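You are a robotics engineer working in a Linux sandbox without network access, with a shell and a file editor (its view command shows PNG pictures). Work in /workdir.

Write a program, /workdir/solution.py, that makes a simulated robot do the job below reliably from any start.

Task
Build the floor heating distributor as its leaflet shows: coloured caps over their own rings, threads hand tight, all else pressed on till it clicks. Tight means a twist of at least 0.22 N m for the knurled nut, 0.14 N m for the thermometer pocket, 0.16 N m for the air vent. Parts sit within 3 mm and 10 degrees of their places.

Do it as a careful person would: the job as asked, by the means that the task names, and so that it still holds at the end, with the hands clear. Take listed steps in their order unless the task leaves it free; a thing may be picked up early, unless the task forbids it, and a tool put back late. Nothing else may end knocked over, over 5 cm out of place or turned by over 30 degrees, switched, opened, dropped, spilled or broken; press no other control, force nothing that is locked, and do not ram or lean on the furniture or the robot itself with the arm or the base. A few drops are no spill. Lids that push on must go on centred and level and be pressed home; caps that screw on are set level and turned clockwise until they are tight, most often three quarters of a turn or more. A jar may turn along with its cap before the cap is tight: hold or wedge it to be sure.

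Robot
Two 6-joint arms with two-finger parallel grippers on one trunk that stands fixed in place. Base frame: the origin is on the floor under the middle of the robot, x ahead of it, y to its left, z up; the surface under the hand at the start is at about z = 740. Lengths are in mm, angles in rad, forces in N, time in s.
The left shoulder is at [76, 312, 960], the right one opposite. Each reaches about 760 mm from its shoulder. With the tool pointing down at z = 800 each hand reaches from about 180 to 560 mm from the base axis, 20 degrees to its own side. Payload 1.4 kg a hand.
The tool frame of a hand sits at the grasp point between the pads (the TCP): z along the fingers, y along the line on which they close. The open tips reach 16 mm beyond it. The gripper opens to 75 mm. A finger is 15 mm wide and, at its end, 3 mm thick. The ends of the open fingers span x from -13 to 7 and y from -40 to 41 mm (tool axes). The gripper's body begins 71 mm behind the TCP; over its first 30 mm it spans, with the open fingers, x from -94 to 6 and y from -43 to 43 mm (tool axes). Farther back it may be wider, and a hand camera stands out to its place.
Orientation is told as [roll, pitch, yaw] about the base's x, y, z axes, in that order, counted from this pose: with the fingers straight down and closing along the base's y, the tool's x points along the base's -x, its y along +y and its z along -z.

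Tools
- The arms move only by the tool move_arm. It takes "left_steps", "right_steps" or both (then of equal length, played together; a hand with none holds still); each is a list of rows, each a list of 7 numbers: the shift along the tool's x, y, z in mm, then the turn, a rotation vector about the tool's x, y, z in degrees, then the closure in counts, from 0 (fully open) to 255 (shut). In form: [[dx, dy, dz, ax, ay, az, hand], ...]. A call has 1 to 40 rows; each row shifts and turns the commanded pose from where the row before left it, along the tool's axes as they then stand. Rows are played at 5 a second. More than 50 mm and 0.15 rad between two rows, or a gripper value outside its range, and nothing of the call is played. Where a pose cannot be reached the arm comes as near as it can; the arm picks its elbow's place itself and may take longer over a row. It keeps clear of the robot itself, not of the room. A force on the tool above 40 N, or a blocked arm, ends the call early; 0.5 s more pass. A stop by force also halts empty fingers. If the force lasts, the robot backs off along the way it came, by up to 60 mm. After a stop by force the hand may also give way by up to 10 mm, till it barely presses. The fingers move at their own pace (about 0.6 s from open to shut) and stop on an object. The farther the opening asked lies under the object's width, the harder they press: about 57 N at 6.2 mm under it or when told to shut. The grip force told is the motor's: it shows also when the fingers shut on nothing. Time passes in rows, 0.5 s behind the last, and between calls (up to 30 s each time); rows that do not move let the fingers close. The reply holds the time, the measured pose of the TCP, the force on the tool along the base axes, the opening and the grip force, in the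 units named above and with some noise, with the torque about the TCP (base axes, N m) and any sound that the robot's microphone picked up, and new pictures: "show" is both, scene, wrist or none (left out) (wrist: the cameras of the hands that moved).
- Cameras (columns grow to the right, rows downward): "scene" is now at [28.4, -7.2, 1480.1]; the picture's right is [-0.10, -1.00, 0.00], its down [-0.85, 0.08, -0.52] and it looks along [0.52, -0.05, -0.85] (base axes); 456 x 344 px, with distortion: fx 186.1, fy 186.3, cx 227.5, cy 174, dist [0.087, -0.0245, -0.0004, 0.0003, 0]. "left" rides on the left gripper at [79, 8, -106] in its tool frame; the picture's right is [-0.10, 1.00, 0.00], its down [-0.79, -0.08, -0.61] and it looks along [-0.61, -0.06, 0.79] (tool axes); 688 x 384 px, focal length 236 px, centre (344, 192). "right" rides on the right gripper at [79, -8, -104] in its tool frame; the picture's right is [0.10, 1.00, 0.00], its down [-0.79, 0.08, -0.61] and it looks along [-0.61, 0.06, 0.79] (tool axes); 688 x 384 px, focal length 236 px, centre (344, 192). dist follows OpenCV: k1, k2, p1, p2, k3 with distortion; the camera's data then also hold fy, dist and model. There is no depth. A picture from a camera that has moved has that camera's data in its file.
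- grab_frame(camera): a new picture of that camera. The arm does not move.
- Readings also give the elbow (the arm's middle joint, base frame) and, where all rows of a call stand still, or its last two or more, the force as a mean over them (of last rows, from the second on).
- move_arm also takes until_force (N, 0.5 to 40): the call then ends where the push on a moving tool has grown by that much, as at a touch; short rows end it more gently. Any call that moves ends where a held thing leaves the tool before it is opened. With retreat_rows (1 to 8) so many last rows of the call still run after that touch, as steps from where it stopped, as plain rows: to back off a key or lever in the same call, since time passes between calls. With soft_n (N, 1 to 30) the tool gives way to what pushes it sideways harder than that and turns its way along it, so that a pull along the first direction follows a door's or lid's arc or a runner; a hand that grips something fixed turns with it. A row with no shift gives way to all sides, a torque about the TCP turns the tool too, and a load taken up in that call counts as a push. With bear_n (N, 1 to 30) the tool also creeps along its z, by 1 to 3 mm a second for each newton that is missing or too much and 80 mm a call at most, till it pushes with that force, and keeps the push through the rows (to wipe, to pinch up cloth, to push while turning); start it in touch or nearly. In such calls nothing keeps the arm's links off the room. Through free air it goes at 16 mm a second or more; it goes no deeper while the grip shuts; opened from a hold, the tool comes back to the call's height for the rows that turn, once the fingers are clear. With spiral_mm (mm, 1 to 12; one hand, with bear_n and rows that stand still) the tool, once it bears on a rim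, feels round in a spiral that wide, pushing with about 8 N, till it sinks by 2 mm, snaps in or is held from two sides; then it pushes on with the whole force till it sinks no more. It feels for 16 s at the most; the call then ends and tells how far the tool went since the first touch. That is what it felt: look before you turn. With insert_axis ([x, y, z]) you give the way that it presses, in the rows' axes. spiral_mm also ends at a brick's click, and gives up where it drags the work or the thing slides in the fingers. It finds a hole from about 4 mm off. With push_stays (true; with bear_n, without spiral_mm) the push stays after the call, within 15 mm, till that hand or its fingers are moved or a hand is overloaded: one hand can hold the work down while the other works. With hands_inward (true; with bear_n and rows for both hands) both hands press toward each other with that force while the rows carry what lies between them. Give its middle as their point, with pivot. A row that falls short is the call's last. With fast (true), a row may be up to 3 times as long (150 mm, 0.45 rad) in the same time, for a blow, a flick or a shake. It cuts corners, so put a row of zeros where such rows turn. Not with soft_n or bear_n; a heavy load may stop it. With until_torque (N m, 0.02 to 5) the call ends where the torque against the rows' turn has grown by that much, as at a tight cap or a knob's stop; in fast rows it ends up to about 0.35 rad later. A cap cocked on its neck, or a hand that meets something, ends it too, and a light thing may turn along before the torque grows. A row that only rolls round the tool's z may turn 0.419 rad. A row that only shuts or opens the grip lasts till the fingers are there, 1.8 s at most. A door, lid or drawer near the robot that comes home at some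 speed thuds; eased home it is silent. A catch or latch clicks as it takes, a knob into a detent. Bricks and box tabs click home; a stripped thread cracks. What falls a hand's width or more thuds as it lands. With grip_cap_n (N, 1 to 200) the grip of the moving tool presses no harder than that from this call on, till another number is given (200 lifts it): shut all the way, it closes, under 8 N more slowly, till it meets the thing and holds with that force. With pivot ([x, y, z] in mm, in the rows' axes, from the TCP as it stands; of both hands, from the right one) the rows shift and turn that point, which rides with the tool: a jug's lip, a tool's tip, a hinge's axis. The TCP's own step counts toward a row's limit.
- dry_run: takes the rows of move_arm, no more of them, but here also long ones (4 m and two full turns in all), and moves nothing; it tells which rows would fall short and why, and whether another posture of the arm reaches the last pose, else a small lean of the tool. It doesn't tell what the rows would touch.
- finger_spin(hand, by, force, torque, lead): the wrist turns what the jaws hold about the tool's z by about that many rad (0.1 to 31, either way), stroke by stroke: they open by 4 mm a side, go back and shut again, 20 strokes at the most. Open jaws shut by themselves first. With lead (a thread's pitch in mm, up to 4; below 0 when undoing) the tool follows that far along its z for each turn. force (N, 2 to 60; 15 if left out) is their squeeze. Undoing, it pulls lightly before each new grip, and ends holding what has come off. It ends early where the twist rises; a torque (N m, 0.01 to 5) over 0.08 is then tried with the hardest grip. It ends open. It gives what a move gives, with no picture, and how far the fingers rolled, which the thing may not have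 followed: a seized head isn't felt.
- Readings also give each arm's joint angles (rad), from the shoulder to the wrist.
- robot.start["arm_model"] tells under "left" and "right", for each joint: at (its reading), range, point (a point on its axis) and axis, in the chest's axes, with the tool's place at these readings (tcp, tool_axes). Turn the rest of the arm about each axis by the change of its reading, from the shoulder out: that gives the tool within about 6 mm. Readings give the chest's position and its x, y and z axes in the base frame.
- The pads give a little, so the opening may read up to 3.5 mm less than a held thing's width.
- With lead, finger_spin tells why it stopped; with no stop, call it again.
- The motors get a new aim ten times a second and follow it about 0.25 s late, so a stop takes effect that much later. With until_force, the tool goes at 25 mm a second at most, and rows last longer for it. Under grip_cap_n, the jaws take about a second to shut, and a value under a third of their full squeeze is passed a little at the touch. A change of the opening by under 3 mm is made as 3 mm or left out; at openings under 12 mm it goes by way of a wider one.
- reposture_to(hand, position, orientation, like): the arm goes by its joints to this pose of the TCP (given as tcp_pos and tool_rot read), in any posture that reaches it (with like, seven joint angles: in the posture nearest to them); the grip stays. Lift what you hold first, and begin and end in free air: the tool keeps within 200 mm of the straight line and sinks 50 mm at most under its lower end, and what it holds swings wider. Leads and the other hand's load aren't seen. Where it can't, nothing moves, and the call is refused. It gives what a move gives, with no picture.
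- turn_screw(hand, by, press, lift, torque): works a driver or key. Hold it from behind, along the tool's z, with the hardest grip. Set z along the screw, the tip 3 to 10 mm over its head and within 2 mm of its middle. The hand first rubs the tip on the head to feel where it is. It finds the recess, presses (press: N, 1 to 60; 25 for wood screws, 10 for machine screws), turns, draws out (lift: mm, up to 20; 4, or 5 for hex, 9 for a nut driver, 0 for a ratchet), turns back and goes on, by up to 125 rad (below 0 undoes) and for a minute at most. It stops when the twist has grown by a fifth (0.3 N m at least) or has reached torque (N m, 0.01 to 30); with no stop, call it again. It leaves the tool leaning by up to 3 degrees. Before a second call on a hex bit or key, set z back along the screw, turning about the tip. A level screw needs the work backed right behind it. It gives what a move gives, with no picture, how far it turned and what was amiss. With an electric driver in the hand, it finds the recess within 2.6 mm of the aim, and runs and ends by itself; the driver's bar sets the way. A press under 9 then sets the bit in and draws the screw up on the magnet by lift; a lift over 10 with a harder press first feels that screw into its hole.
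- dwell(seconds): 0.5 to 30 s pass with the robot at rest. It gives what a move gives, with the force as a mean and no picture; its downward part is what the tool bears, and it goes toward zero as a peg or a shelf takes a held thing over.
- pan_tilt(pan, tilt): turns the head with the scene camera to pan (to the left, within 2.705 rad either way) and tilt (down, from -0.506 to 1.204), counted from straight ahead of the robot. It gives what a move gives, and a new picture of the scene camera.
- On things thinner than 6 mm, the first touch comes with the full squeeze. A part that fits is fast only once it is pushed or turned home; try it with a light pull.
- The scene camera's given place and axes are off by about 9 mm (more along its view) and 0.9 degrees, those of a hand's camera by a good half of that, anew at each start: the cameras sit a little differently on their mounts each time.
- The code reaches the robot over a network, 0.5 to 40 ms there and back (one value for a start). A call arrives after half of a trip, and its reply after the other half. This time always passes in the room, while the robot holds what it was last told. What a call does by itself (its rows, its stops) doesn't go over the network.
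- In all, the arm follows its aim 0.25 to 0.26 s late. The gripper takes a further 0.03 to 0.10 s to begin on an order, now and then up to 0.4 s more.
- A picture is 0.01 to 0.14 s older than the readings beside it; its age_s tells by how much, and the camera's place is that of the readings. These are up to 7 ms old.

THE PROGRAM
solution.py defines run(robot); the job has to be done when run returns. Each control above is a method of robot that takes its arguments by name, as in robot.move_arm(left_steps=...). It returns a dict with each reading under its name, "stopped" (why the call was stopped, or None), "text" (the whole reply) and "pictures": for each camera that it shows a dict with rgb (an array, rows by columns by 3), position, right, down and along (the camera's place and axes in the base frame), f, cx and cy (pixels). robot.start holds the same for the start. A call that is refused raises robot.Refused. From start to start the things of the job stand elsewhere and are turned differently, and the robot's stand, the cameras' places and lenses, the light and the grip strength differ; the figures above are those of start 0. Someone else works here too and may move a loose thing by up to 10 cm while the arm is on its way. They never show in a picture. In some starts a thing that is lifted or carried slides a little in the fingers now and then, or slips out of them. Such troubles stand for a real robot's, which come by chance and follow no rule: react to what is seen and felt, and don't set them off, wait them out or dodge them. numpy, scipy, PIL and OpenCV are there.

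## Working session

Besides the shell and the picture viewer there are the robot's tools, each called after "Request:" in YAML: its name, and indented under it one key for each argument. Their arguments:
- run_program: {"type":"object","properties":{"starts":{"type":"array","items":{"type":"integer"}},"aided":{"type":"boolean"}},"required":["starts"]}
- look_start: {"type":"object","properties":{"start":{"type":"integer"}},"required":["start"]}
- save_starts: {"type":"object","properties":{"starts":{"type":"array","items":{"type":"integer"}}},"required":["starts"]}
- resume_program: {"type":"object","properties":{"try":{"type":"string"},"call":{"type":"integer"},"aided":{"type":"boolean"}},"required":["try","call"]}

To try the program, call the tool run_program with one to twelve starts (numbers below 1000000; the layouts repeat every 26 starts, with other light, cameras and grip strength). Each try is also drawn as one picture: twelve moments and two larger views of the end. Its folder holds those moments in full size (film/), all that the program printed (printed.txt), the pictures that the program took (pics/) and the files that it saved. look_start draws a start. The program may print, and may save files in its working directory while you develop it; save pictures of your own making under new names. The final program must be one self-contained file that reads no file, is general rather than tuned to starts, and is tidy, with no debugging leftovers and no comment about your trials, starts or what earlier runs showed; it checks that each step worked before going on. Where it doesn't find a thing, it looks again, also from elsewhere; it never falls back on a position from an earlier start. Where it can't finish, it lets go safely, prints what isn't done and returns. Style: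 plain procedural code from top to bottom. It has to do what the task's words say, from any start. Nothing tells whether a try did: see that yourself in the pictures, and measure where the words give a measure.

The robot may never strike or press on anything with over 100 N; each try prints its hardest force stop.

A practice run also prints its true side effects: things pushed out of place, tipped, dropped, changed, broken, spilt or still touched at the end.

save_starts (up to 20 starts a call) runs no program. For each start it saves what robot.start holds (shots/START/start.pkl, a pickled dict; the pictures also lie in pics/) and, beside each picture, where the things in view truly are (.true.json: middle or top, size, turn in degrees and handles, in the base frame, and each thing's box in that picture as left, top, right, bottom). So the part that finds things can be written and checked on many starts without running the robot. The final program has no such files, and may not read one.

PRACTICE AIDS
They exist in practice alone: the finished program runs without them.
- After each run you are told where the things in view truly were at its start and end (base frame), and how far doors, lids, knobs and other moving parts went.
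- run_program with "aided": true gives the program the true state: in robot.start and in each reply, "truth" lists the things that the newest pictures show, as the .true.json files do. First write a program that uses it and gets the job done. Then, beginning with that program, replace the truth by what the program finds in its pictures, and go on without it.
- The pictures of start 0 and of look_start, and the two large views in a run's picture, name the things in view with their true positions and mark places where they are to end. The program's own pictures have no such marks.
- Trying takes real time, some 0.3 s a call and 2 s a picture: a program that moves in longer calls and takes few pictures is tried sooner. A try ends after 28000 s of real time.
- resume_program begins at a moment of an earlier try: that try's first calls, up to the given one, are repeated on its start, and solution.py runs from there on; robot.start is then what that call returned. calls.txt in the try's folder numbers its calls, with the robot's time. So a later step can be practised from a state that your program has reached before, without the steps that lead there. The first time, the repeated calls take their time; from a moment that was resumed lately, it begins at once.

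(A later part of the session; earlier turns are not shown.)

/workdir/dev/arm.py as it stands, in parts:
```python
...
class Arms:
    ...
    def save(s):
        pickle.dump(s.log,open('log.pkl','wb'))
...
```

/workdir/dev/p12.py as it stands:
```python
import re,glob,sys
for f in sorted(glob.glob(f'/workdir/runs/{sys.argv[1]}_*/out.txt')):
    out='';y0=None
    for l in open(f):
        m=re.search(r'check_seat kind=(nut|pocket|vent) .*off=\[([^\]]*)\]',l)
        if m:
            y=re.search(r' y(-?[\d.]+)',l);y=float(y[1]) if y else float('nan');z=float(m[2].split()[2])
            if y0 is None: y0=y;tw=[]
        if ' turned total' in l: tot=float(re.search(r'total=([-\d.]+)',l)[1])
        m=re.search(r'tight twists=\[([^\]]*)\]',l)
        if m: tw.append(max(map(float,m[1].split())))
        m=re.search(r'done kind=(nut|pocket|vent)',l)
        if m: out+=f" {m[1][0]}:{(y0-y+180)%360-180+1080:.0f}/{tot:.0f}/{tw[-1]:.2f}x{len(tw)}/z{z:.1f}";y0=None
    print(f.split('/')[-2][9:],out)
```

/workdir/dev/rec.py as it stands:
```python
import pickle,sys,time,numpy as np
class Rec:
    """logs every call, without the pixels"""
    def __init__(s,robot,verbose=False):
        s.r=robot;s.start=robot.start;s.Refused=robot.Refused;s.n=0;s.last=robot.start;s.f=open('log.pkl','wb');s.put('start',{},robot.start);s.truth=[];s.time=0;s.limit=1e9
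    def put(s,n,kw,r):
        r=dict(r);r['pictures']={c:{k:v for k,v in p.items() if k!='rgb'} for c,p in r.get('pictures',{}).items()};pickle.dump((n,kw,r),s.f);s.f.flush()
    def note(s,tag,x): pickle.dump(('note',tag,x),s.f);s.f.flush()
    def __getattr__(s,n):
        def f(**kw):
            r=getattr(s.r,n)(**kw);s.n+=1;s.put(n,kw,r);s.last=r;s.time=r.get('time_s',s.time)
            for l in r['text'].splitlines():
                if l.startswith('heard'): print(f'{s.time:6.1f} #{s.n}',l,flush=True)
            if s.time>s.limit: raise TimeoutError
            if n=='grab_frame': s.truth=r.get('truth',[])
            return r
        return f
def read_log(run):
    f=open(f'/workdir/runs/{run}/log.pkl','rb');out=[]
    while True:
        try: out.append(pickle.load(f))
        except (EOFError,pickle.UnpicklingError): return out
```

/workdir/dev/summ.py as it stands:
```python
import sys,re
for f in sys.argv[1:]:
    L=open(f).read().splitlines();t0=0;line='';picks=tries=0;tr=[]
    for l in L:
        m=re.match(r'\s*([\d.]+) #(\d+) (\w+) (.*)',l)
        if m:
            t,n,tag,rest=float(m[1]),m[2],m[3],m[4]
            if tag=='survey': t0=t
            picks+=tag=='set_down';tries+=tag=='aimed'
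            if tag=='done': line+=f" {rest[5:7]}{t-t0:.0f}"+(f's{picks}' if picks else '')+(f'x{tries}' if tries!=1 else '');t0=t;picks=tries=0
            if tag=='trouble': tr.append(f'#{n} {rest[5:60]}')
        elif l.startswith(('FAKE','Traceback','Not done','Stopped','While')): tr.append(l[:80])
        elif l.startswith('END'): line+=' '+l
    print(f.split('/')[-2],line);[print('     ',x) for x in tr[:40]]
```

```bash
cd /workdir; python3 dev/summ.py runs/021_*/out.txt; cat runs/021_start49/out.txt | cut -c1-200 | head; ls runs/021_start49/pics | head -20 | tr '\n' ' '; cd dev; python3 p12.py 021; python3 p11.py 021 | head -24
```

```text
021_start36  in61 in31 in70s1 in69s1 nu214x2 nu208 nu205 nu203s1 re36 ye34 gr33 bl31 po250s1 ve207s1 di63x3 ti55 ha92s1x5 END 1931.8 real 6754 cpu 73
021_start37  in50 in31 in42 in40 nu181 nu202x2 nu197 nu174x2 re42 ye35 gr44 bl36 po183 ve156 di90s1 ti48 ha71s1 END 1694.3 real 6118 cpu 60
021_start38  in46 in30 in34 in37 nu179 nu207 nu228 nu162 re42 ye40 gr43 bl36 po209s1 ve162 di100x9 ti90s1 ha143s1x6 END 1861.4 real 6821 cpu 65
      #906 the part is not where it was
021_start39  in51 in40 in30 in70s1 nu229x2 nu216 nu220 nu172x2 re41 ye53x3 gr42 bl32 po204s1 ve180s1 di45 ti89s1 ha69s1 END 1856.0 real 6753 cpu 69
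      #168 the part is not where it was
      #426 the jaws closed to 28 mm on a part of 34 mm
      #429 stopped in row 2 (right hand): the force on the tool pa
      While lifting the right hand: stopped in row 3 (right hand): the force on the to
      #445 the jaws closed to 27 mm on a part of 34 mm
021_start40  in48 in31 in34 in36 nu233x5 nu234 nu216 nu157x2 re42 ye58x2 gr39x2 bl36 po210s1 ve189s1 di64x4 ti55 ha68s1 END 1822.2 real 6633 cpu 61
021_start41  in92 in33 in34 in40 nu195s1 nu223s1 nu212 nu200 re44 ye37 gr43 bl42 po213s1 ve169 di45 ti53 ha71s1 END 1819.6 real 6341 cpu 66
      #58 the part has left the fingers
      #74 the part has left the fingers
021_start42  in52 in35 in149x9 in74s1 nu193 nu260 nu194s1 nu187s1 re42 ye43 gr36 bl30 po201s1 ve190s1 di46 ti62x2 ha73s1 END 1937.4 real 6494 cpu 82
      #173 the part is not in its seat
      #347 stopped in row 5 (right hand): the held thing left the 
      #365 stopped in row 5 (right hand): the held thing left the 
      #383 stopped in row 6 (right hand): the held thing left the 
021_start44  in56 in32 in33 in85s1 nu150 nu168 nu182 nu180x3 re44 ye35 gr36 bl48 po204s1 ve168x3 di44 ti55 ha139s1x3 END 1731.6 real 5991 cpu 75
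      #131 the part has left the fingers
      #870 a pose was out of reach
      #879 the part is not in its seat
021_start45  in53 in41 in52 in71s1 nu209 nu199 nu200 nu196 re37 ye63 gr33 bl31 po208s1 ve189s1 di44 ti50 ha69s1 END 1815.8 real 6522 cpu 68
      #448 stopped in row 5 (right hand): the held thing left the 
      #568 the part is not where it was
021_start46  in56 in34 in32 in79x7 nu198 nu218 nu173 nu172 re38 ye46 gr37 bl30 po202s1 ve166 di61x3 ti49 ha73s1 END 1735.7 real 6024 cpu 67
021_start47  in52 in35 in35 in37 nu186 nu248x4 nu210 nu180 re44 ye32 gr40 bl34 po206s1 ve156 di90s1 ti98s1x3 ha73s1 END 1826.5 real 6254 cpu 67
021_start49  END 70.7 real 224 cpu 10
      Stopped: the distributor is not found.
      Not done: insert, insert, insert, insert, nut, nut, nut, nut, red, yellow, green
  27.7 #18 survey arm=left agreed=0 fits=[0.16, 0.2, 0.26, 0.19, 0.15, 0.11, 0.11] stand=[ 635. -240.  749.]t0h0
  49.3 #34 survey arm=left agreed=0 fits=[0.17, 0.17, 0.23, 0.14, 0.13, 0.15, 0.1] stand=[ 640. -240.  749.]t0h0
  70.7 #50 survey arm=left agreed=0 fits=[0.13, 0.19, 0.23, 0.14, 0.13, 0.15, 0.1] stand=[ 635. -240.  749.]t0h0
Stopped: the distributor is not found.
Not done: insert, insert, insert, insert, nut, nut, nut, nut, red, yellow, green, blue, pocket, vent, dial, tip, handle.
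END 70.7 real 224 cpu 10
000_left.json 000_left.png 000_right.json 000_right.png 000_scene.json 000_scene.png 004_scene.json 004_scene.png 006_left.json 006_left.png 009_left.json 009_left.png 011_left.json 011_left.png 013_left.json 013_left.png 016_left.json 016_left.png 018_left.json 018_left.png 36  n:1091/1113/0.43x1/z-0.5 n:1091/1079/0.44x1/z-0.4 n:1098/1095/0.46x2/z-0.4 n:1093/1105/0.50x1/z-0.3 p:1080/1080/0.39x4/z0.5 v:1080/1072/0.55x2/z-0.1
37  n:1089/1084/0.43x1/z-0.0 n:1091/1094/0.51x1/z0.1 n:1096/1086/0.44x1/z-1.0 n:1089/1076/0.47x1/z-0.1 p:1082/1081/0.36x1/z0.4 v:1075/1069/0.35x1/z0.3
38  n:1090/1083/0.44x1/z-0.2 n:1090/1091/0.44x1/z-0.1 n:1091/1108/0.48x2/z-0.5 n:1092/1080/0.44x1/z-0.6 p:1079/1082/0.44x1/z0.0 v:1080/1071/0.77x1/z-0.4
39  n:1092/1112/0.45x1/z0.3 n:1096/1117/0.47x2/z-0.2 n:1096/954/0.49x3/z-0.1 n:1087/1078/0.52x1/z-0.2 p:1080/1084/0.31x1/z0.8 v:1073/1041/0.36x1/z0.3
40  n:1095/1094/0.56x1/z-0.1 n:1089/1082/0.42x1/z-0.2 n:1095/1107/0.49x2/z-0.6 n:1086/1082/0.51x1/z-0.3 p:1080/1079/0.34x1/z0.1 v:1073/1060/0.36x1/z-0.3
41  n:1092/1082/0.45x1/z-0.2 n:1092/1084/0.48x1/z-0.0 n:1095/1088/0.43x1/z0.0 n:1096/1103/0.46x2/z-0.8 p:1080/1092/0.38x1/z0.4 v:1079/1074/0.35x1/z-0.4
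42  n:1097/1096/0.53x2/z-0.1 n:1085/1085/0.43x1/z0.3 n:1107/1105/0.43x1/z0.1 n:1089/1086/0.44x1/z0.0 p:1080/1078/0.30x1/z0.4 v:1080/1073/0.73x1/z1.0
44  n:1091/1095/0.49x1/z0.0 n:1090/1081/0.46x1/z-0.2 n:1090/1090/0.44x1/z-0.0 n:1091/1093/0.48x1/z-0.3 p:1078/1092/0.31x1/z0.3 v:1080/1071/0.85x1/z-0.1
45  n:1097/1129/0.46x2/z-0.5 n:1091/1083/0.44x1/z-0.4 n:1097/1092/0.48x2/z-0.1 n:1102/1103/0.43x2/z-0.2 p:1079/1072/0.28x1/z0.5 v:1079/1075/0.67x1/z0.2
46  n:1093/1097/0.43x2/z-0.1 n:1099/1095/0.64x2/z-0.2 n:1092/1087/0.43x1/z0.2 n:1101/1092/0.43x2/z0.2 p:1080/1073/0.44x1/z0.2 v:1095/1086/0.38x1/z0.6
47  n:1094/1114/0.50x2/z-0.4 n:1095/1083/0.53x1/z-0.2 n:1092/1088/0.47x1/z-0.1 n:1090/1090/0.45x1/z0.1 p:1080/1078/0.33x1/z0.5 v:1080/1068/0.62x1/z-0.3
49 
0.42 0.5 11 err 0.88 ez 1.09 first 3 ok 0.33
0.5 0.6 13 err 0.75 ez 1.10 first 4 ok 0.50
0.6 0.8 85 err 1.35 ez 1.46 first 62 ok 0.87
0.8 3 142 err 0.81 ez 0.95 first 120 ok 0.92
1 189 167
2 24 10
3 14 7
4 8 3
5 6 2
6 4 1
7 3 2
8 2 1
9 1 1
10 0 0
tilt 110 122 18 ok 0.83 a ok -1.98 a fail [-1.7 -2.4 -2.2]
tilt 122 128 31 ok 0.81 a ok -1.76 a fail [-2.1 -1.2 -2.2 -1.6 -1.8 -2.2]
tilt 128 134 44 ok 0.91 a ok -1.51 a fail [-1.2 -1.7 -1.5 15. ]
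tilt 134 140 37 ok 0.95 a ok -1.23 a fail [-0.3 -0.2]
tilt 140 146 33 ok 0.94 a ok -0.74 a fail [ 0.  -0.5]
tilt 146 181 26 ok 0.81 a ok -0.15 a fail [ 0.4  0.6  1.2 -0.4 -1.1]
a -9 -2 31 26 | later 24 10
a -2 -1.5 40 35 | later 10 7
a -1.5 -1 52 49 | later 6 3
a -1 -0.5 28 27 | later 4 2
```

```bash
cd /workdir; wc -l src/*; cat src/a_head.py src/d_see.py
```

```text
   145 src/a_head.py
   121 src/b_models.py
   241 src/c_arm.py
   270 src/d_see.py
   264 src/e_find.py
   261 src/f_plan.py
    92 src/g_move.py
   197 src/h_survey.py
   324 src/i_skills.py
   123 src/j_run.py
  2038 total
"""Builds the floor heating distributor of the leaflet with both arms.

Everything is worked out in the distributor's frame: the origin lies on the board under the middle
of the bar, x points away from the robot, y to its left and z up.  Lengths are in mm, angles in rad.
A pose is a 4 x 4 matrix; a part's own z runs from its lower end to its upper end.
"""
from functools import partial
from itertools import product
from types import SimpleNamespace as Record

import cv2
import numpy as np

DEG = np.pi / 180
EX, EY, EZ = np.eye(3)


# ---------------------------------------------------------------------------------------- geometry

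def spin(vector):
    return cv2.Rodrigues(np.asarray(vector, float))[0]


def spin_of(R):
    axis = np.array([R[2, 1] - R[1, 2], R[0, 2] - R[2, 0], R[1, 0] - R[0, 1]]) / 2
    sine, cosine = np.linalg.norm(axis), (np.trace(R[:3, :3]) - 1) / 2
    if cosine < -0.99:
        return cv2.Rodrigues(np.ascontiguousarray(R[:3, :3]))[0].ravel()
    return axis * np.arctan2(sine, cosine) / max(sine, 1e-12)


def frame(place=(0, 0, 0), turn=(0, 0, 0)):
    T = np.eye(4)
    T[:3, :3] = turn if np.ndim(turn) == 2 else spin(turn)
    T[:3, 3] = place
    return T


def inverse(T):
    return frame(-T[:3, :3].T @ T[:3, 3], T[:3, :3].T)


def carry(T, points):
    return np.asarray(points, float) @ T[:3, :3].T + T[:3, 3]


def nudge(x):
    return frame(x[:3], x[3:6])


def change(A, B):
    """The shift and turn from pose A to pose B, in A's axes."""
    D = inverse(A) @ B
    return np.r_[D[:3, 3], spin_of(D)]


def unit(v):
    v = np.asarray(v, float)
    return v / (np.linalg.norm(v, axis=-1, keepdims=True) + 1e-12)


def length(v):
    return np.linalg.norm(v, axis=-1)


def angle(a, b):
    return np.arccos(np.clip(unit(a) @ unit(b), -1, 1))


def shifted(T, by):
    return frame(by) @ T


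def turned(T, about, turn):
    return frame(about, turn) @ frame(-np.asarray(about, float)) @ T


def raised(T, by):
    return shifted(T, (0, 0, by))


# ------------------------------------------------------------------- solids made of convex pieces

def lathe(stuff, profile, T=np.eye(4), sides=20):
    """A turned body from its (radius, height) profile; with few sides, a prism over these flats."""
    a = (np.arange(sides) + 0.5) * 2 * np.pi / sides
    grow = 1.006 if sides > 8 else 1 / np.cos(np.pi / sides)
    rings = [carry(T, np.c_[grow * r * np.cos(a), grow * r * np.sin(a), np.full(sides, h)]) for r, h in profile]
    return [(stuff, rings[k], rings[k + 1]) for k in range(len(rings) - 1) if profile[k + 1][1] > profile[k][1]]


def block(stuff, x0, x1, y0, y1, z0, z1, T=np.eye(4)):
    low, high = (carry(T, [[x0, y0, z], [x1, y0, z], [x1, y1, z], [x0, y1, z]]) for z in (z0, z1))
    return [(stuff, low, high)]


def bore(radius, T):
    """The mouth of a hole that opens along the z of T."""
    return lathe('bore', [(radius, -0.05), (radius, 0.05)], T)


def moved(pieces, T):
    return [(stuff, carry(T, low), carry(T, high)) for stuff, low, high in pieces]


def solid(pieces):
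    """Faces, edges and bounding balls of a list of (stuff, lower ring, upper ring)."""
    planes, balls, ends, faces, stuffs = [], [], [], [], []
    for stuff, low, high in pieces:
        n = len(low)
        nxt = np.roll(np.arange(n), -1)
        middle = (low.mean(0) + high.mean(0)) / 2
        normals = unit(np.vstack([np.cross(low[nxt] + high[nxt] - low - high, high + high[nxt] - low - low[nxt])]
                                 + [np.cross(ring - ring.mean(0), ring[nxt] - ring.mean(0)).sum(0)
                                    for ring in (high, low)]))
        at = np.vstack([low, high[0], low[0]])
        normals *= np.sign(((at - middle) * normals).sum(1))[:, None]
        planes.append(np.c_[normals, (normals * at).sum(1)])
        balls.append([*middle, length(np.vstack([low, high]) - middle).max()])
        side, top, bottom = normals[:n], np.tile(normals[n], (n, 1)), np.tile(normals[n + 1], (n, 1))
        edges = [(high, high[nxt], top, side), (low, low[nxt], bottom, side), (low[nxt], high[nxt], side, side[nxt])]
        for a, b, one, other in edges[:1] if stuff == 'bore' else edges:
            ends.append(np.stack([a, b], 1))
            faces.append(np.stack([one, other], 1))
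            stuffs += [stuff] * n
    faces = np.vstack(faces)
    return Record(pieces=pieces, planes=planes, balls=np.array(balls), ends=np.vstack(ends), faces=faces,
                  stuff=np.array(stuffs), sharp=(faces[:, 0] * faces[:, 1]).sum(1) < 0.75)


def hidden(shape, points, eye, slack=0.25):
    """Which of the points the shape hides from the eye."""
    out = np.zeros(len(points), bool)
    rays, centres = eye - points, shape.balls[:, :3]
    square = (rays * rays).sum(1)[:, None] + 1e-9
    ahead = rays @ centres.T - (rays * points).sum(1)[:, None]
    t = np.clip(ahead / square, 0, 1)
    apart = (points * points).sum(1)[:, None] - 2 * points @ centres.T + (centres * centres).sum(1)
    near = apart - 2 * t * ahead + t * t * square < (shape.balls[:, 3] + 1) ** 2
    for k in np.flatnonzero(near.any(0)):
        i, planes = np.flatnonzero(near[:, k] & ~out), shape.planes[k]
        rate = rays[i] @ planes[:, :3].T + 1e-9
        t = (planes[:, 3] - slack - points[i] @ planes[:, :3].T) / rate
        out[i[np.where(rate < 0, t, 0).max(1) < np.where(rate > 0, t, 1).min(1)]] = True
    return out


# ------------------------------------------------------------------- fitting solids to picture edges

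BLOOM = 0.25  # by how many pixels a thing's rim may seem grown or shrunk


def lab_of(rgb):
    return cv2.cvtColor(rgb.astype(np.float32) / 255, cv2.COLOR_RGB2Lab)


def slopes_of(rgb):
    smooth = cv2.GaussianBlur(lab_of(rgb), (0, 0), 0.7) * np.float32([1, 1.5, 1.5])
    return cv2.Scharr(smooth, -1, 1, 0) / 32, cv2.Scharr(smooth, -1, 0, 1) / 32


def new_view(picture):
    return Record(rgb=picture['rgb'], focal=np.array([picture['f'], picture.get('fy', picture['f'])]),
                  centre=np.array([picture['cx'], picture['cy']]) - 0.5, dist=picture.get('dist'),
                  slopes=slopes_of(picture['rgb']), masked=np.zeros(picture['rgb'].shape[:2], bool))


def project(view, points):
    """Pixels of points given in the camera's axes."""
    flat = points[..., :2] / np.maximum(points[..., 2:], 1.0)
    if view.dist is not None:
        r2 = np.minimum((flat ** 2).sum(-1, keepdims=True), 4)
        flat = flat * (1 + view.dist[0] * r2 + view.dist[1] * r2 * r2)
    return flat * view.focal + view.centre


def in_sight(view, points):
    """Which points, given in the camera's axes, lie in the free part of the picture."""
    uv = project(view, points)
    ok = (points[:, 2] > 25) & (uv > 2).all(1) & (uv < np.array(view.masked.shape[::-1]) - 3).all(1)
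    ok[ok] = ~view.masked[tuple(uv[ok, ::-1].round().astype(int).T)]
    return ok


def sample(image, uv):
    uv = np.atleast_3d(uv.T).T.astype(np.float32) if uv.ndim == 2 else uv.astype(np.float32)
    return cv2.remap(image, uv[..., 0], uv[..., 1], cv2.INTER_CUBIC, borderMode=cv2.BORDER_CONSTANT)


def cover(view, pieces, T, grow=0):
    """The pixels that the pieces cover; T leads from their axes to the camera's."""
    mask = np.zeros(view.masked.shape, np.uint8)
    for _, low, high in pieces:
        corners = carry(T, np.vstack([low, high]))
        if corners[:, 2].max() > 25:
            uv = np.clip(project(view, corners), -3000, 3000)
            cv2.fillConvexPoly(mask, cv2.convexHull((uv * 8).round().astype(np.int32)), 1, shift=3)
    if grow:
        mask = cv2.dilate(mask, cv2.getStructuringElement(cv2.MORPH_ELLIPSE, (2 * grow + 1,) * 2))
    return mask > 0


def outline(view, T, shape, others, spacing):
    """Samples of the shape's visible edges; others are (shape, pose in the camera's axes) that may hide them."""
    eye = inverse(T)[:3, 3]
    facing = (shape.faces * (eye - shape.ends.mean(1))[:, None]).sum(2) > 0
    rim = facing[:, 0] != facing[:, 1]
    edge = np.flatnonzero((rim | (facing.all(1) & shape.sharp)) & ((shape.stuff != 'bore') | facing[:, 0]))
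    ends = carry(T, shape.ends[edge])
    full = length(ends[:, 1] - ends[:, 0]) * view.focal[0] / np.maximum(ends[:, :, 2].mean(1), 60)
    seen = length(np.diff(project(view, ends), axis=1)[:, 0])
    run = np.r_[0, np.cumsum(np.where(ends[:, :, 2].min(1) > 30, np.minimum(seen, 3 * full), full))] / spacing
    at = np.arange(0.5, run[-1])
    k = np.searchsorted(run, at) - 1
    edge = edge[k]
    along = shape.ends[edge, 1] - shape.ends[edge, 0]
    points = shape.ends[edge, 0] + along * ((at - run[k]) / (run[k + 1] - run[k]))[:, None]
    ok = ~hidden(shape, points, eye)
    whole = max(ok.sum(), 1)
    ok &= in_sight(view, carry(T, points))
    for other, pose in others:
        back = inverse(pose)
        ok[ok] = ~hidden(other, carry(back @ T, points[ok]), back[:3, 3], -0.3)
    edge, along, points = edge[ok], along[ok], points[ok]
    uv = project(view, carry(T, points))
    normal = unit((project(view, carry(T, points + 0.2 * unit(along))) - uv)[:, ::-1] * (1, -1))
    outward = project(view, carry(T, points + 0.2 * shape.faces[edge].sum(1))) - uv
    normal *= np.where((normal * outward).sum(1) < 0, -1, 1)[:, None]
    return Record(points=points, uv=uv, normal=normal, stuff=shape.stuff[edge], rim=rim[edge], shown=ok.sum() / whole)


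def edge_strength(along, across):
    return np.clip(along - 1.5 * across - 0.4, 0, None) / (along + 3)


def edge_maps(view):
    """How much the picture's edges stand out, for eight directions."""
    gx, gy = view.slopes
    maps = []
    for a in np.arange(8) * np.pi / 8:
        cos, sin = np.float32(np.cos(a)), np.float32(np.sin(a))
        strength = cv2.GaussianBlur(edge_strength(length(gx * cos + gy * sin), length(gy * cos - gx * sin)), (0, 0), 1.2)
        maps.append((strength - cv2.blur(strength, (15, 15))) * ~view.masked)
    return np.array(maps)


def directions(normal):
    return (np.arctan2(normal[:, 1], normal[:, 0]) / (np.pi / 8)).round().astype(int) % 8


def crossings(view, uv, normal, reach):
    """The picture's edges that are met along each normal: their offsets and strengths."""
    steps = np.arange(-reach, reach + 0.1, 0.5)
    gx, gy = (sample(slope, uv[:, None] + steps[None, :, None] * normal[:, None]) for slope in view.slopes)
    nx, ny = normal[:, 0, None, None], normal[:, 1, None, None]
    along, across = length(gx * nx + gy * ny), length(gy * nx - gx * ny)
    before, here, after = along[:, :-2], along[:, 1:-1], along[:, 2:]
    peak = (here > before) & (here >= after)
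    offset = steps[1:-1] + peak * 0.25 * (before - after) / np.minimum(before - 2 * here + after, -1e-6)
    return offset, peak * edge_strength(here, across[:, 1:-1])


def settle(sights, spread, blurs):
    """Draws outlines onto the pictures' edges.

    Each sight is (view, A, B, edges): A @ nudge(x) @ B leads from the shape's axes to the camera's, and
    edges(view, T) gives its outline.  Tells x, the share of the outlines that met an edge, and x's precision."""
    x, prior = np.zeros(7), np.diag(np.r_[spread, BLOOM] ** -2.0)
    for blur in blurs:
        terms = []
        for view, A, B, edges in sights:
            o = edges(view, A @ nudge(x) @ B)
            if len(o.uv) >= 6:
                slope = [((project(view, carry(A @ nudge(x[:6] + d) @ B, o.points)) - o.uv) * o.normal).sum(1) / d.sum()
                         for d in np.diag([0.1] * 3 + [0.001] * 3)]
                terms.append((np.array([*slope, o.rim]).T, *crossings(view, o.uv, o.normal, 3 * blur + 1)))
        if not terms:
            return x[:6], 0.0, np.zeros((6, 6))
        slope, offset, strength = (np.vstack(column) for column in zip(*terms))
        x[6], step = 0, np.zeros(7)
        for _ in range(6):
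            miss = offset - (slope @ step)[:, None]
            weight = strength * np.exp(-0.5 * (miss / blur) ** 2)
            total = weight.sum(1) + 1e-9
            trust = total / (total + 0.1) / max(blur, 1)
            precision = slope.T @ (slope * trust[:, None])
            pull = slope.T @ (trust * (weight * miss).sum(1) / total) - prior @ (x + step)
            step += np.linalg.solve(precision + prior, pull)
        x = x + step
    return x[:6], weight.max(1).mean(), precision[:6, :6]


# ------------------------------------------------------------------------------------- calibration

def finger_edges(view, T):
    """The outline of the open fingers: the near edge of each back and the far edge of each pad."""
    z, near, far, thick = FINGER.T
    wires = [(np.c_[near, OPEN / 2 + thick, z], 1), (np.c_[far, np.full(6, OPEN / 2), z][:5], -1)]
    points, normal = [], []
    for wire, outward in wires:
        for side in (1, -1):
            for a, b in zip(wire * (1, side, 1), wire[1:] * (1, side, 1)):
                (ua, va), (ub, vb) = project(view, carry(T, [a, b]))
                points += list(np.linspace(a, b, 9)[:-1] + (b - a) / 16)
                normal += [unit([vb - va, ua - ub]) * outward * side] * 8
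    return Record(points=np.array(points), uv=project(view, carry(T, points)), normal=np.array(normal), rim=np.zeros(len(points)))


def fit_mount(arm, pictures):
    """Finds where the camera sits from how it sees the open fingers, the one dark thing in all pictures."""
    light = np.percentile([p['rgb'].max(2) for p in pictures], 80, axis=0).astype(np.uint8)
    view = new_view(dict(pictures[0], rgb=np.dstack([light] * 3)))
    light = cv2.GaussianBlur(np.log(light + np.float32(20)), (0, 0), 1.5)
    to_camera = inverse(arm.mount)
    o = finger_edges(view, to_camera)
    shifts = np.stack(np.meshgrid(*[np.arange(-22, 23, 2.0)] * 3), -1).reshape(-1, 3)
    uv = project(view, carry(to_camera, o.points) + shifts[:, None])
    contrast = sample(light, uv + 3 * o.normal) - sample(light, uv - 3 * o.normal)
    to_camera = shifted(to_camera, shifts[contrast.mean(1).argmax()])
    x, fit, _ = settle([(view, np.eye(4), to_camera, finger_edges)], [5] * 3 + [0.003] * 3, (3, 2, 1.2, 0.8, 0.8))
    if fit > 0.4:
        arm.mount = inverse(nudge(x) @ to_camera)
    return fit > 0.4


def find_stand(picture):
    """The robot's base frame in the distributor's frame, from the green board in the scene picture."""
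    view = new_view(picture)
    axes = np.array([picture['right'], picture['down'], picture['along']]).T
    cell, x0, y0 = 5.0, 200.0, -900.0
    x, y = np.meshgrid(np.arange(x0, 1150, cell), np.arange(y0, 900, cell), indexing='ij')
    ground = np.stack([x, y, np.full(x.shape, 749.0)], -1)
    lab = sample(lab_of(view.rgb), project(view, (ground - picture['position']) @ axes))
    green = cv2.GaussianBlur(np.clip(-lab[..., 1] - 0.15 * lab[..., 2], -6, 6), (0, 0), 1)
    best = (-np.inf,)
    for yaw in np.arange(-15, 16) * DEG:
        i, j = np.meshgrid(np.arange(-70, 71), np.arange(-120, 121), indexing='ij')
        u, v = cell * (i * np.cos(yaw) + j * np.sin(yaw)), cell * (j * np.cos(yaw) - i * np.sin(yaw))
        outside = np.maximum.reduce([BOARD[0] - u, u - BOARD[1], BOARD[2] - v, v - BOARD[3]])
        pattern = -np.tanh(outside / 8) * np.exp(-(outside / 40) ** 2) * np.clip((120 - u) / 40, 0, 1)
        score = cv2.filter2D(green, -1, pattern.astype(np.float32), borderType=cv2.BORDER_CONSTANT)
        i, j = np.unravel_index(score.argmax(), score.shape)
        best = max(best, (score[i, j], x0 + cell * i, y0 + cell * j, yaw))
    return inverse(frame((best[1], best[2], 749), best[3] * EZ))


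def search_fixture(view, camera, reach=36):
    """The likeliest poses of the camera near a rough one, by sliding the fixture's outline over the picture."""
    maps = [np.pad(strength, reach + 50) for strength in edge_maps(view)]
    o = outline(view, inverse(camera), FIXTURE, (), 6)
    bins = directions(o.normal)
    size, found = 2 * reach + 1, []
    for roll in np.arange(-6, 6.1, 1.5) * DEG:
        for ahead in (-24, -12, 0, 12, 24):
            tried = camera @ nudge([0, 0, ahead, 0, 0, roll])
            uv = np.clip(project(view, carry(inverse(tried), o.points)).round().astype(int) + 50,
                         0, np.array(view.masked.shape[::-1]) + 99)
            score = sum((maps[k][v:v + size, u:u + size] for k, (u, v) in zip(bins, uv)), np.zeros((size, size), np.float32))
            v, u = np.unravel_index(score.argmax(), score.shape)
            found.append((score.max(), tried @ nudge([0, 0, 0, (v - reach) / 290, (reach - u) / 290, 0])))
    return [pose for _, pose in sorted(found, key=lambda item: -item[0])[:4]]


def locate_camera(job, arm, view):
    """Corrects the arm's errors by the fixture's edges in this view; tells whether they were seen."""
    camera = true_pose(arm, view.q) @ camera_mount(arm)
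    others = [(part.kind.shape, inverse(camera) @ part.pose) for part in job.parts if part.pose is not None]
    others += [(arm.part.kind.shape, inverse(camera_mount(arm)) @ arm.hold)] if arm.part else []
    edges = partial(outline, shape=FIXTURE, others=others, spacing=3)
    if len(edges(view, inverse(camera)).uv) < 60:
        return False
    start, fit = camera, 0
    if arm.agreed >= 3:
        x, fit, precision = settle([(view, np.eye(4), inverse(camera), edges)], [2] * 3 + [0.007] * 3, (2.5, 1.5, 1, 0.8))
    if fit < 0.28 and arm.part is None:
        fits = [(*settle([(view, np.eye(4), inverse(start), edges)], [15] * 3 + [0.05] * 3, (5, 3, 2, 1.2, 0.8, 0.8)), start)
                for start in search_fixture(view, camera)]
        x, fit, precision, start = max(fits, key=lambda item: item[1])
    view.fit = fit  #DBG
    seen = start @ inverse(nudge(x)) if fit else camera
    near = length(change(camera, seen)[:3]) < 7
    if fit < (0.22 if near and arm.agreed >= 3 else 0.3):
        return False
    arm.agreed += near
    doubt = np.linalg.inv(precision / 4 + np.diag([30.0 ** -2] * 3 + [0.1 ** -2] * 3))
    arm.sightings.append((view.q, seen, doubt))
    fit_arm(arm)
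    return True


def hand_view(arm, picture, q, width):
    view = new_view(picture)
    view.q, view.masked = q, cover(view, gripper(width), inverse(arm.mount), 3)
    return view


def shoot(job, arm):
    reply = job.robot.grab_frame(camera=arm.name)
    listen(job, reply)
    return reply['pictures'][arm.name], arm.q, arm.width


def place_view(job, arm, view):
    """Gives the view its camera's true pose and its shade of grey."""
    view.camera, view.slopes = true_pose(arm, view.q) @ camera_mount(arm), None
    view.grey = job.grey = grey_of(view, job.grey)
    return view


def look(job, arm):
    view = hand_view(arm, *shoot(job, arm))
    locate_camera(job, arm, view)  #FIN
    located = locate_camera(job, arm, view)  #DBG
    dbg(job, 'look', arm=arm.name, located=located, fit=getattr(view, 'fit', 0), tool=tool_pose(arm), mount=camera_mount(arm), width=arm.width)  #DBG
    return place_view(job, arm, view)
```

```bash
cd /workdir; cat src/h_survey.py; cat dev/t30.py; ls runs/021_start49/pics | head -20
```

```text
# --------------------------------------------------------------------------------- looking around

HEAD_VIEWS = ((0, 1.0), (-0.2, 0.8), (0.2, 0.9))  # pan and tilt
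# Views in the robot's base frame, for the left arm: x, y, z, heading and tilt in degrees.
SURVEY = ((450, 140, 1000, -22, 25), (450, 60, 940, -35, 15), (330, 70, 980, -15, 0), (330, 260, 980, 0, 0),
          (330, 450, 980, 10, 0), (450, 450, 980, 5, 22), (480, 300, 970, -5, 22))
# Views close to the distributor, in its frame: x, y, z, heading beyond the straight one, tilt and roll.
CLOSE_VIEWS = ((-130, 150, 200, -30, 42, 0), (-90, 100, 150, 0, 52, 0), (-150, 60, 170, 32, 45, 0), (-170, 120, 190, 0, 30, 25))
# From where a place is searched: heading beyond the straight one, and how steeply the camera looks down.
SEARCH_VIEWS = ((0, 70), (40, 55), (-40, 55), (0, 88), (0, 45), (25, 35), (-25, 35), (0, 25))


def swing_home(job, arm):
    """Parks an arm that is high above the table, with no knowledge of what stands there."""
    sweep(job, arm, posture(arm, *PARK))
    arm.parked = True


def survey(job, arm):
    """Looks over this arm's half of the table and at the distributor, which also calibrates the arm."""
    shots = []
    for place in SURVEY:
        sweep(job, arm, posture(arm, *place))
        shots.append(shoot(job, arm))
    if not arm.sightings:
        fit_mount(arm, [shot[0] for shot in shots])
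    views = [hand_view(arm, *shot) for shot in shots]
    for k in (0, 1, 6, 5, 2, 3, 4):
        locate_camera(job, arm, views[k])
        views[k].slopes = None
    for x, y, z, heading, tilt, roll in CLOSE_VIEWS if arm.agreed >= 3 else ():
        place = np.array([x, y * arm.side, z], float)
        poses = [leaning(at, heading_to(arm, at) + heading * arm.side * DEG, tilt * DEG) @ frame(turn=roll * DEG * EZ)
                 for at in place - np.outer(np.arange(0, 200, 15), np.r_[unit(place[:2] - shoulder_of(arm)[:2]), 0])]
        for T in [T for T in poses if room(arm, T) > 0.08][:1]:
            sweep(job, arm, motor_joints(arm, T)[0])
            views.append(look(job, arm))
    arm.local = np.eye(4)
    views = [place_view(job, arm, view) for view in views]
    if arm.agreed >= 5:
        park(job, arm)
    else:
        swing_home(job, arm)
    return views


def get_to_know(job):
    """Finds the distributor, calibrates both arms on it and finds the loose parts."""
    views = []
    for arm in job.arms:
        swing_home(job, arm)
    for arm in job.arms:
        for pan, tilt in HEAD_VIEWS:
            picture = job.robot.pan_tilt(pan=pan, tilt=tilt)['pictures']['scene']
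            arm.stand, arm.errors, arm.sightings, arm.agreed = find_stand(picture), np.zeros(24), [], 0
            seen = survey(job, arm)
            dbg(job, 'survey', arm=arm.name, agreed=arm.agreed, fits=[round(float(getattr(v, 'fit', 0)), 2) for v in seen], stand=inverse(arm.stand))  #DBG
            if arm.agreed >= 5:
                break
        else:
            raise Trouble('the distributor is not found')
        views += seen
    find_parts(job, views)
    return views


def inspect(job, place, count):
    """Views of the place from several sides."""
    heights, offers = np.maximum(height_map(job), 66), []
    for arm in job.arms:
        poses = []
        for heading, steepness in SEARCH_VIEWS:
            T = leaning((0, 0, 0), heading_to(arm, place) + heading * DEG, (64 - steepness) * DEG)
            T = shifted(T, place - carry(T @ arm.mount, (0, -55, 255)))
            T = raised(T, max(0, 20 - headroom(heights, T[None], OPEN, OPEN)[1][0]))
            poses += [T] if leeway(arm, T[None])[0] > 0.03 else []
        offers.append((-min(len(poses), count), length(place - shoulder_of(arm)), arm, poses[:count]))
    *_, arm, poses = min(offers, key=lambda offer: offer[:2])
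    views = []
    for T in poses:
        reach(job, arm, T, OPEN)
        views.append(look(job, arm))
    return views


def search(job, last, views=()):
    """Looks for the parts whose places are not known: around where one was last, then all over the table."""
    grid = [np.array([x, y, 10.0]) for x in (-300, -110) for y in range(-475, 500, 190)]
    views = list(views)
    for n, place in enumerate([last, *sorted(grid, key=lambda place: length(place - last))]):
        if not missing(job):
            return
        new = inspect(job, place, 2 if n else 3)
        views += new
        if new:
            find_in_seats(job, new)
            find_parts(job, new, LIKELY + (0.15 if n else 0.08))
        dbg(job, 'search', place=place, views=len(new), missing=[part.kind.name for part in missing(job)])  #DBG
    job.searches += 1
    if missing(job) and views:  # one part may have been taken for another
        for part in job.parts:
            part.pose = part.pose if part.seat or part.known else None
        find_parts(job, views)


def seen_at(job, views, kind, pose, spread, but=None):
    """The match and the pose of a part that is about in this pose."""
    place = middle(kind, pose)
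    pieces = patches_at(job, best_views(views, place) or views, place, kind.reach + 15, kind.stuff, but)
    pose = refine(pieces, kind, pose, spread)
    return match(pieces, kind, pose), pose


def find_in_seats(job, views):
    """Looks whether the part that is due has fallen onto its seat."""
    seat = next(seat for seat in job.seats if not seat.done)
    for part in [part for part in missing(job) if part.kind is seat.kind and seat.part is None][:1]:
        low = seat.pose[2, 3] + seat.loose
        mark, pose = max((seen_at(job, views, part.kind, raised(seat.pose, z - seat.pose[2, 3]), (1, 1, 3, 0.05, 0.05, 0.05))
                          for z in np.linspace(low, seat.mouth, 4)), key=lambda fit: fit[0])
        if mark > LIKELY + 0.15:
            part.pose = pose
            if pose[2, 3] < low + 2:
                part.seat, seat.part = seat, part


def lose(job, part, place):
    """Notes that the part is not where it was thought to be."""
    if part.arm:
        part.arm.part = None
    if part.seat:
        part.seat.part, part.seat.done = None, False
    part.pose, part.arm, part.seat, part.known = None, None, None, False
    job.lost_at, job.clicked = np.r_[place[:2], 10], False


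def not_there(job, part):
    job.empty_spots.append(middle(part.kind, part.pose))
    lose(job, part, job.empty_spots[-1])
    return Trouble('the part is not where it was')


def see_again(job, arm, part):
    """Looks at a lying part from near and corrects its pose, and from more sides where it is in doubt which end is up."""
    kind, view, place = part.kind, look(job, arm), middle(part.kind, part.pose)
    mark, pose = seen_at(job, [view], kind, part.pose, (2, 2, 0.6, 0.01, 0.01, 0.15), part)
    sunk = pose[2, 3] - part.pose[2, 3]
    own = mark  #DBG
    doubt = 0.12 if part.known else 0.02 if angle(view.camera[:3, 3] - place, EZ) < 68 * DEG else 0.08
    for other_mark, other, _ in identify(job, [view], [kind], place, part, doubt):
        if other_mark > mark + 0.06:
            mark, pose, sunk = other_mark, other, 0
    dbg(job, 'see_again', kind=kind.name, own=own, mark=mark, was=part.pose, pose=pose, sunk=sunk)  #DBG
    if kind.height < 24 and mark > LIKELY - 0.07 and (turned_over(pose, part.pose) or kind.stuff == 'black' and not part.known):
        for mark, pose, _ in identify(job, inspect(job, place, 3), [kind], place, part, 0.04 * part.known):
            sunk = 0
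        dbg(job, 'see_again', kind=kind.name, own=-1.0, mark=mark, was=part.pose, pose=pose, sunk=sunk)  #DBG
        part.known = True
    if mark < LIKELY - 0.07:
        raise not_there(job, part)
    part.pose = raised(pose, -sunk)
    arm.local = arm.local @ frame(-sunk * tool_pose(arm)[2, :3])


def apart(kind, A, B):
    """By how many mm and rad two poses of a part differ, its own turn aside."""
    return length(middle(kind, A) - middle(kind, B)), angle(A[:3, 2], B[:3, 2])


def see_hold(job, arm, view, spins=(0,)):
    """Corrects how the part sits in the fingers; tells whether it has slid.

    The picture tells little along the line of sight, so there the part stays where it was grasped, unless it has sagged."""
    kind, before = arm.part.kind, arm.hold
    own = Record(**{**vars(view), 'camera': camera_mount(arm), 'masked': np.zeros_like(view.masked)})
    pieces = [patch(own, middle(kind, before), kind.reach + 25, kind.stuff)]
    pieces[0].others = [(solid(gripper(arm.width + 1.2)), inverse(own.camera))]
    sight, down = (spin(np.arctan2(way[0], way[2]) * EY) for way in (middle(kind, before) - own.camera[:3, 3], -tool_pose(arm)[2]))
    twist = 0.05 if kind.name == 'handle' else 0.015
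    starts = [(arm.grasped @ frame(turn=a * DEG * EZ), False) for a in spins] + [(T, True) for T in arm.sagged]
    fits = [(refine(pieces, kind, T, (1.5, 0.6, 0.5, twist, 0.015, twist), sight), T, sagged) for T, sagged in starts]
    mark, arm.hold, start, sagged = max(((match(pieces, kind, fit[0]) - 0.03 * fit[2], *fit) for fit in fits), key=lambda fit: fit[0])
    arm.grasped = arm.grasped if sagged else start
    starts = [turned(shifted(arm.hold, down @ (x, 0, z)), PADS[0][0], turn * EY)
              for x, z, turn in product((0, -5, 5), (0, -4, 5, 10), (0, -0.25, 0.25))]
    starts.sort(key=lambda T: -match(pieces, kind, T))
    fits = [refine(pieces, kind, T, (1.5, 0.8, 4, 0.04, 0.15, 0.04), down) for T in [arm.hold, before, *starts[:2]]]
    doubts = [0.04 + min(np.dot(apart(kind, T, arm.hold), (0.015, 0.6)), 0.16) for T in fits]
    loose_mark, loose = max(((match(pieces, kind, T) - doubt, T) for T, doubt in zip(fits, doubts)), key=lambda fit: fit[0])
    if loose_mark > max(mark, LIKELY - 0.1):
        arm.hold, arm.sagged = loose, [loose]
    shift, turn = apart(kind, arm.hold, before)
    slid = shift > 3 or turn > 6 * DEG
    dbg(job, 'see_hold', kind=kind.name, mark=mark, loose=loose_mark, before=before, hold=arm.hold, slid=slid, pose=held_pose(arm))  #DBG
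    return slid
from lib import *
from PIL import Image
L=read_log('020_start49')
p=L[0][2]['pictures']['scene']
for f in ['pics/000_scene.png']+['film/'+x for x in sorted(os.listdir('/workdir/runs/020_start49/film'))[:4]]:
    im=np.array(Image.open('/workdir/runs/020_start49/'+f).convert('RGB'))
    S=inverse(find_stand(dict(p,rgb=im)));print(f,im.shape,S[:3,3],np.degrees(np.arctan2(S[1,0],S[0,0])))
print(L[0][2]['text'][:1500])
000_left.json
000_left.png
000_right.json
000_right.png
000_scene.json
000_scene.png
004_scene.json
004_scene.png
006_left.json
006_left.png
009_left.json
009_left.png
011_left.json
011_left.png
013_left.json
013_left.png
016_left.json
016_left.png
018_left.json
018_left.png
```

```bash
cd /workdir; cat dev/lib.py; cat runs/021_start49/pics/004_scene.json; ls runs/021_start49/pics/*scene*; ls runs | wc -l; ls shots | head -80 | tr '\n' ' '; python3 -c "
from PIL import Image
im=Image.open('runs/021_start49/pics/004_scene.png');im.resize((im.width*3,im.height*3),Image.LANCZOS).save('v/a.png')"
```

```text
import re,glob,pickle,sys,os,time,json
for _f in sorted(glob.glob('/workdir/src/[a-y]_*.py')): exec(compile(re.sub('.*#FIN','',open(_f).read()),_f,'exec'))
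exec(open('/workdir/dev/rec.py').read());exec(open('/workdir/dev/tail.py').read())
np.set_printoptions(precision=2,suppress=True,linewidth=200)
def sheet(ims,cols,out='/workdir/v/a.png'):
    w=max(i.shape[1] for i in ims);h=max(i.shape[0] for i in ims)
    W=np.zeros((h*((len(ims)+cols-1)//cols),w*cols,3),np.uint8)
    for k,im in enumerate(ims): W[(k//cols)*h:(k//cols)*h+im.shape[0],(k%cols)*w:(k%cols)*w+im.shape[1]]=im
    cv2.imwrite(out,W[:,:,::-1])
def draw(view,items=(),sc=1,txt='',at=None,half=None,rot=True):
    rgb=view if isinstance(view,np.ndarray) else view.rgb;o=np.zeros(2)
    if at is not None:
        half=np.broadcast_to(half,2);o=np.round(at)-half;rgb=cv2.getRectSubPix(rgb,tuple(int(x) for x in 2*half+1),tuple(map(float,np.round(at))))
    im=cv2.resize(rgb,None,fx=sc,fy=sc,interpolation=cv2.INTER_CUBIC)
    for uv,col in items:
        for u in uv: cv2.circle(im,tuple(((u-o+.5)*sc-.5).round().astype(int)),0 if sc<5 else 1,col,-1)
    if rot: im=im[::-1,::-1].copy()
    if txt: cv2.putText(im,txt,(3,13),0,.45,(0,0,0),3);cv2.putText(im,txt,(3,13),0,.45,(255,255,0),1)
    return im
def load(run): return pickle.load(open(f'/workdir/runs/{run}/log.pkl','rb'))
def truth_all(s):
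    seen={}
    for c in ['scene','left','right']:
        for t in json.load(open(f'/workdir/shots/{s%26}/pics/000_{c}.true.json'))['things']: seen[(t['name'],tuple(t['centre']))]=t
    return list(seen.values())
STAND={0:(690,-65),1:(640,-15),2:(590,35),3:(690,-115),4:(640,85),5:(690,-15),6:(640,35),7:(640,-65),8:(690,-65),9:(640,-65),10:(690,-115),11:(590,35),12:(640,35),13:(640,-65),14:(640,-15),15:(640,85),16:(590,-65),17:(690,-65),18:(590,85),19:(640,-115),20:(590,-65),21:(640,35),22:(690,-65),23:(590,-65),24:(640,35),25:(640,-15)}
NAMES=['insert']*4+['nut']*4+list(COLOURS)+['pocket','vent','dial','tip','handle']
def parts(): return [Record(kind=KINDS[n],pose=None,arm=None,mark=0,seat=None,known=False,failed=[],cleared=0) for n in NAMES]
def looks(run):
    """call number -> Record(view as the program had it, notes that followed, truth)"""
    from PIL import Image
    L=read_log(run);files=[f for f in sorted(glob.glob(f'/workdir/runs/{run}/pics/*.png'),key=lambda f:int(os.path.basename(f).split('_')[0])) if not os.path.basename(f).startswith('000')]
    n=-1;k=0;out={};last=None
    for x in L:
        if x[0]=='note':
            if last is not None and x[2]['call']==last.n: last.notes.append((x[1],x[2]))
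            continue
        n+=1
        if x[0]=='pan_tilt': k+=1
        if x[0]=='grab_frame' and k<len(files):
            last=out[n]=Record(n=n,file=files[k],pic=x[2]['pictures'][x[1]['camera']],notes=[],truth=x[2].get('truth',[]),cam=x[1]['camera'],run=run);k+=1
    return out
def view_of(l):
    from PIL import Image
    note=next(v for t,v in l.notes if t=='look');v=new_view(dict(l.pic,rgb=np.array(Image.open(l.file).convert('RGB'))))
    v.masked=cover(v,gripper(note['width']),inverse(note['mount']),3);v.camera=note['tool']@note['mount'];v.tool=note['tool'];v.mount=note['mount'];v.width=note['width']
    v.grey=grey_of(v,np.float32([5,5,5]));return v
def true_of(l,name):
    off=np.r_[STAND[int(l.run.split('start')[1])%26],749]
    return [(np.array(t['centre'])-off,t.get('tilt'),t.get('yaw'),t) for t in l.truth if short(t['name'])==name]
def show(l,v,kind,poses,sc=5,half=45,txt=''):
    at=project(v,carry(inverse(v.camera),middle(kind,poses[0])))
    return draw(v,[(outline(Record(**{**vars(v),'masked':v.masked*False}),inverse(v.camera)@P,kind.shape,(),2.5).uv,c) for P,c in zip(poses,((255,0,0),(0,255,255),(255,255,0)))],sc,f'{l.run[4:]} #{l.n} '+txt,at,half)
{"position": [30.7, 0.0, 1482.1], "right": [0.0006, -1.0, 0.0], "down": [-0.8408, -0.0005, -0.5414], "along": [0.5414, 0.0003, -0.8408], "f": 189.2, "cx": 227.5, "cy": 174.0, "fy": 189.4, "dist": [0.087, -0.0245, -0.0004, 0.0003, 0], "model": "radial", "age_s": 0.023}runs/021_start49/pics/000_scene.json
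runs/021_start49/pics/000_scene.png
runs/021_start49/pics/004_scene.json
runs/021_start49/pics/004_scene.png
runs/021_start49/pics/023_scene.json
runs/021_start49/pics/023_scene.png
runs/021_start49/pics/042_scene.json
runs/021_start49/pics/042_scene.png
94
0 1 10 11 12 13 14 15 16 17 18 19 2 20 21 22 23 24 25 3 4 5 6 7 8 9 
```

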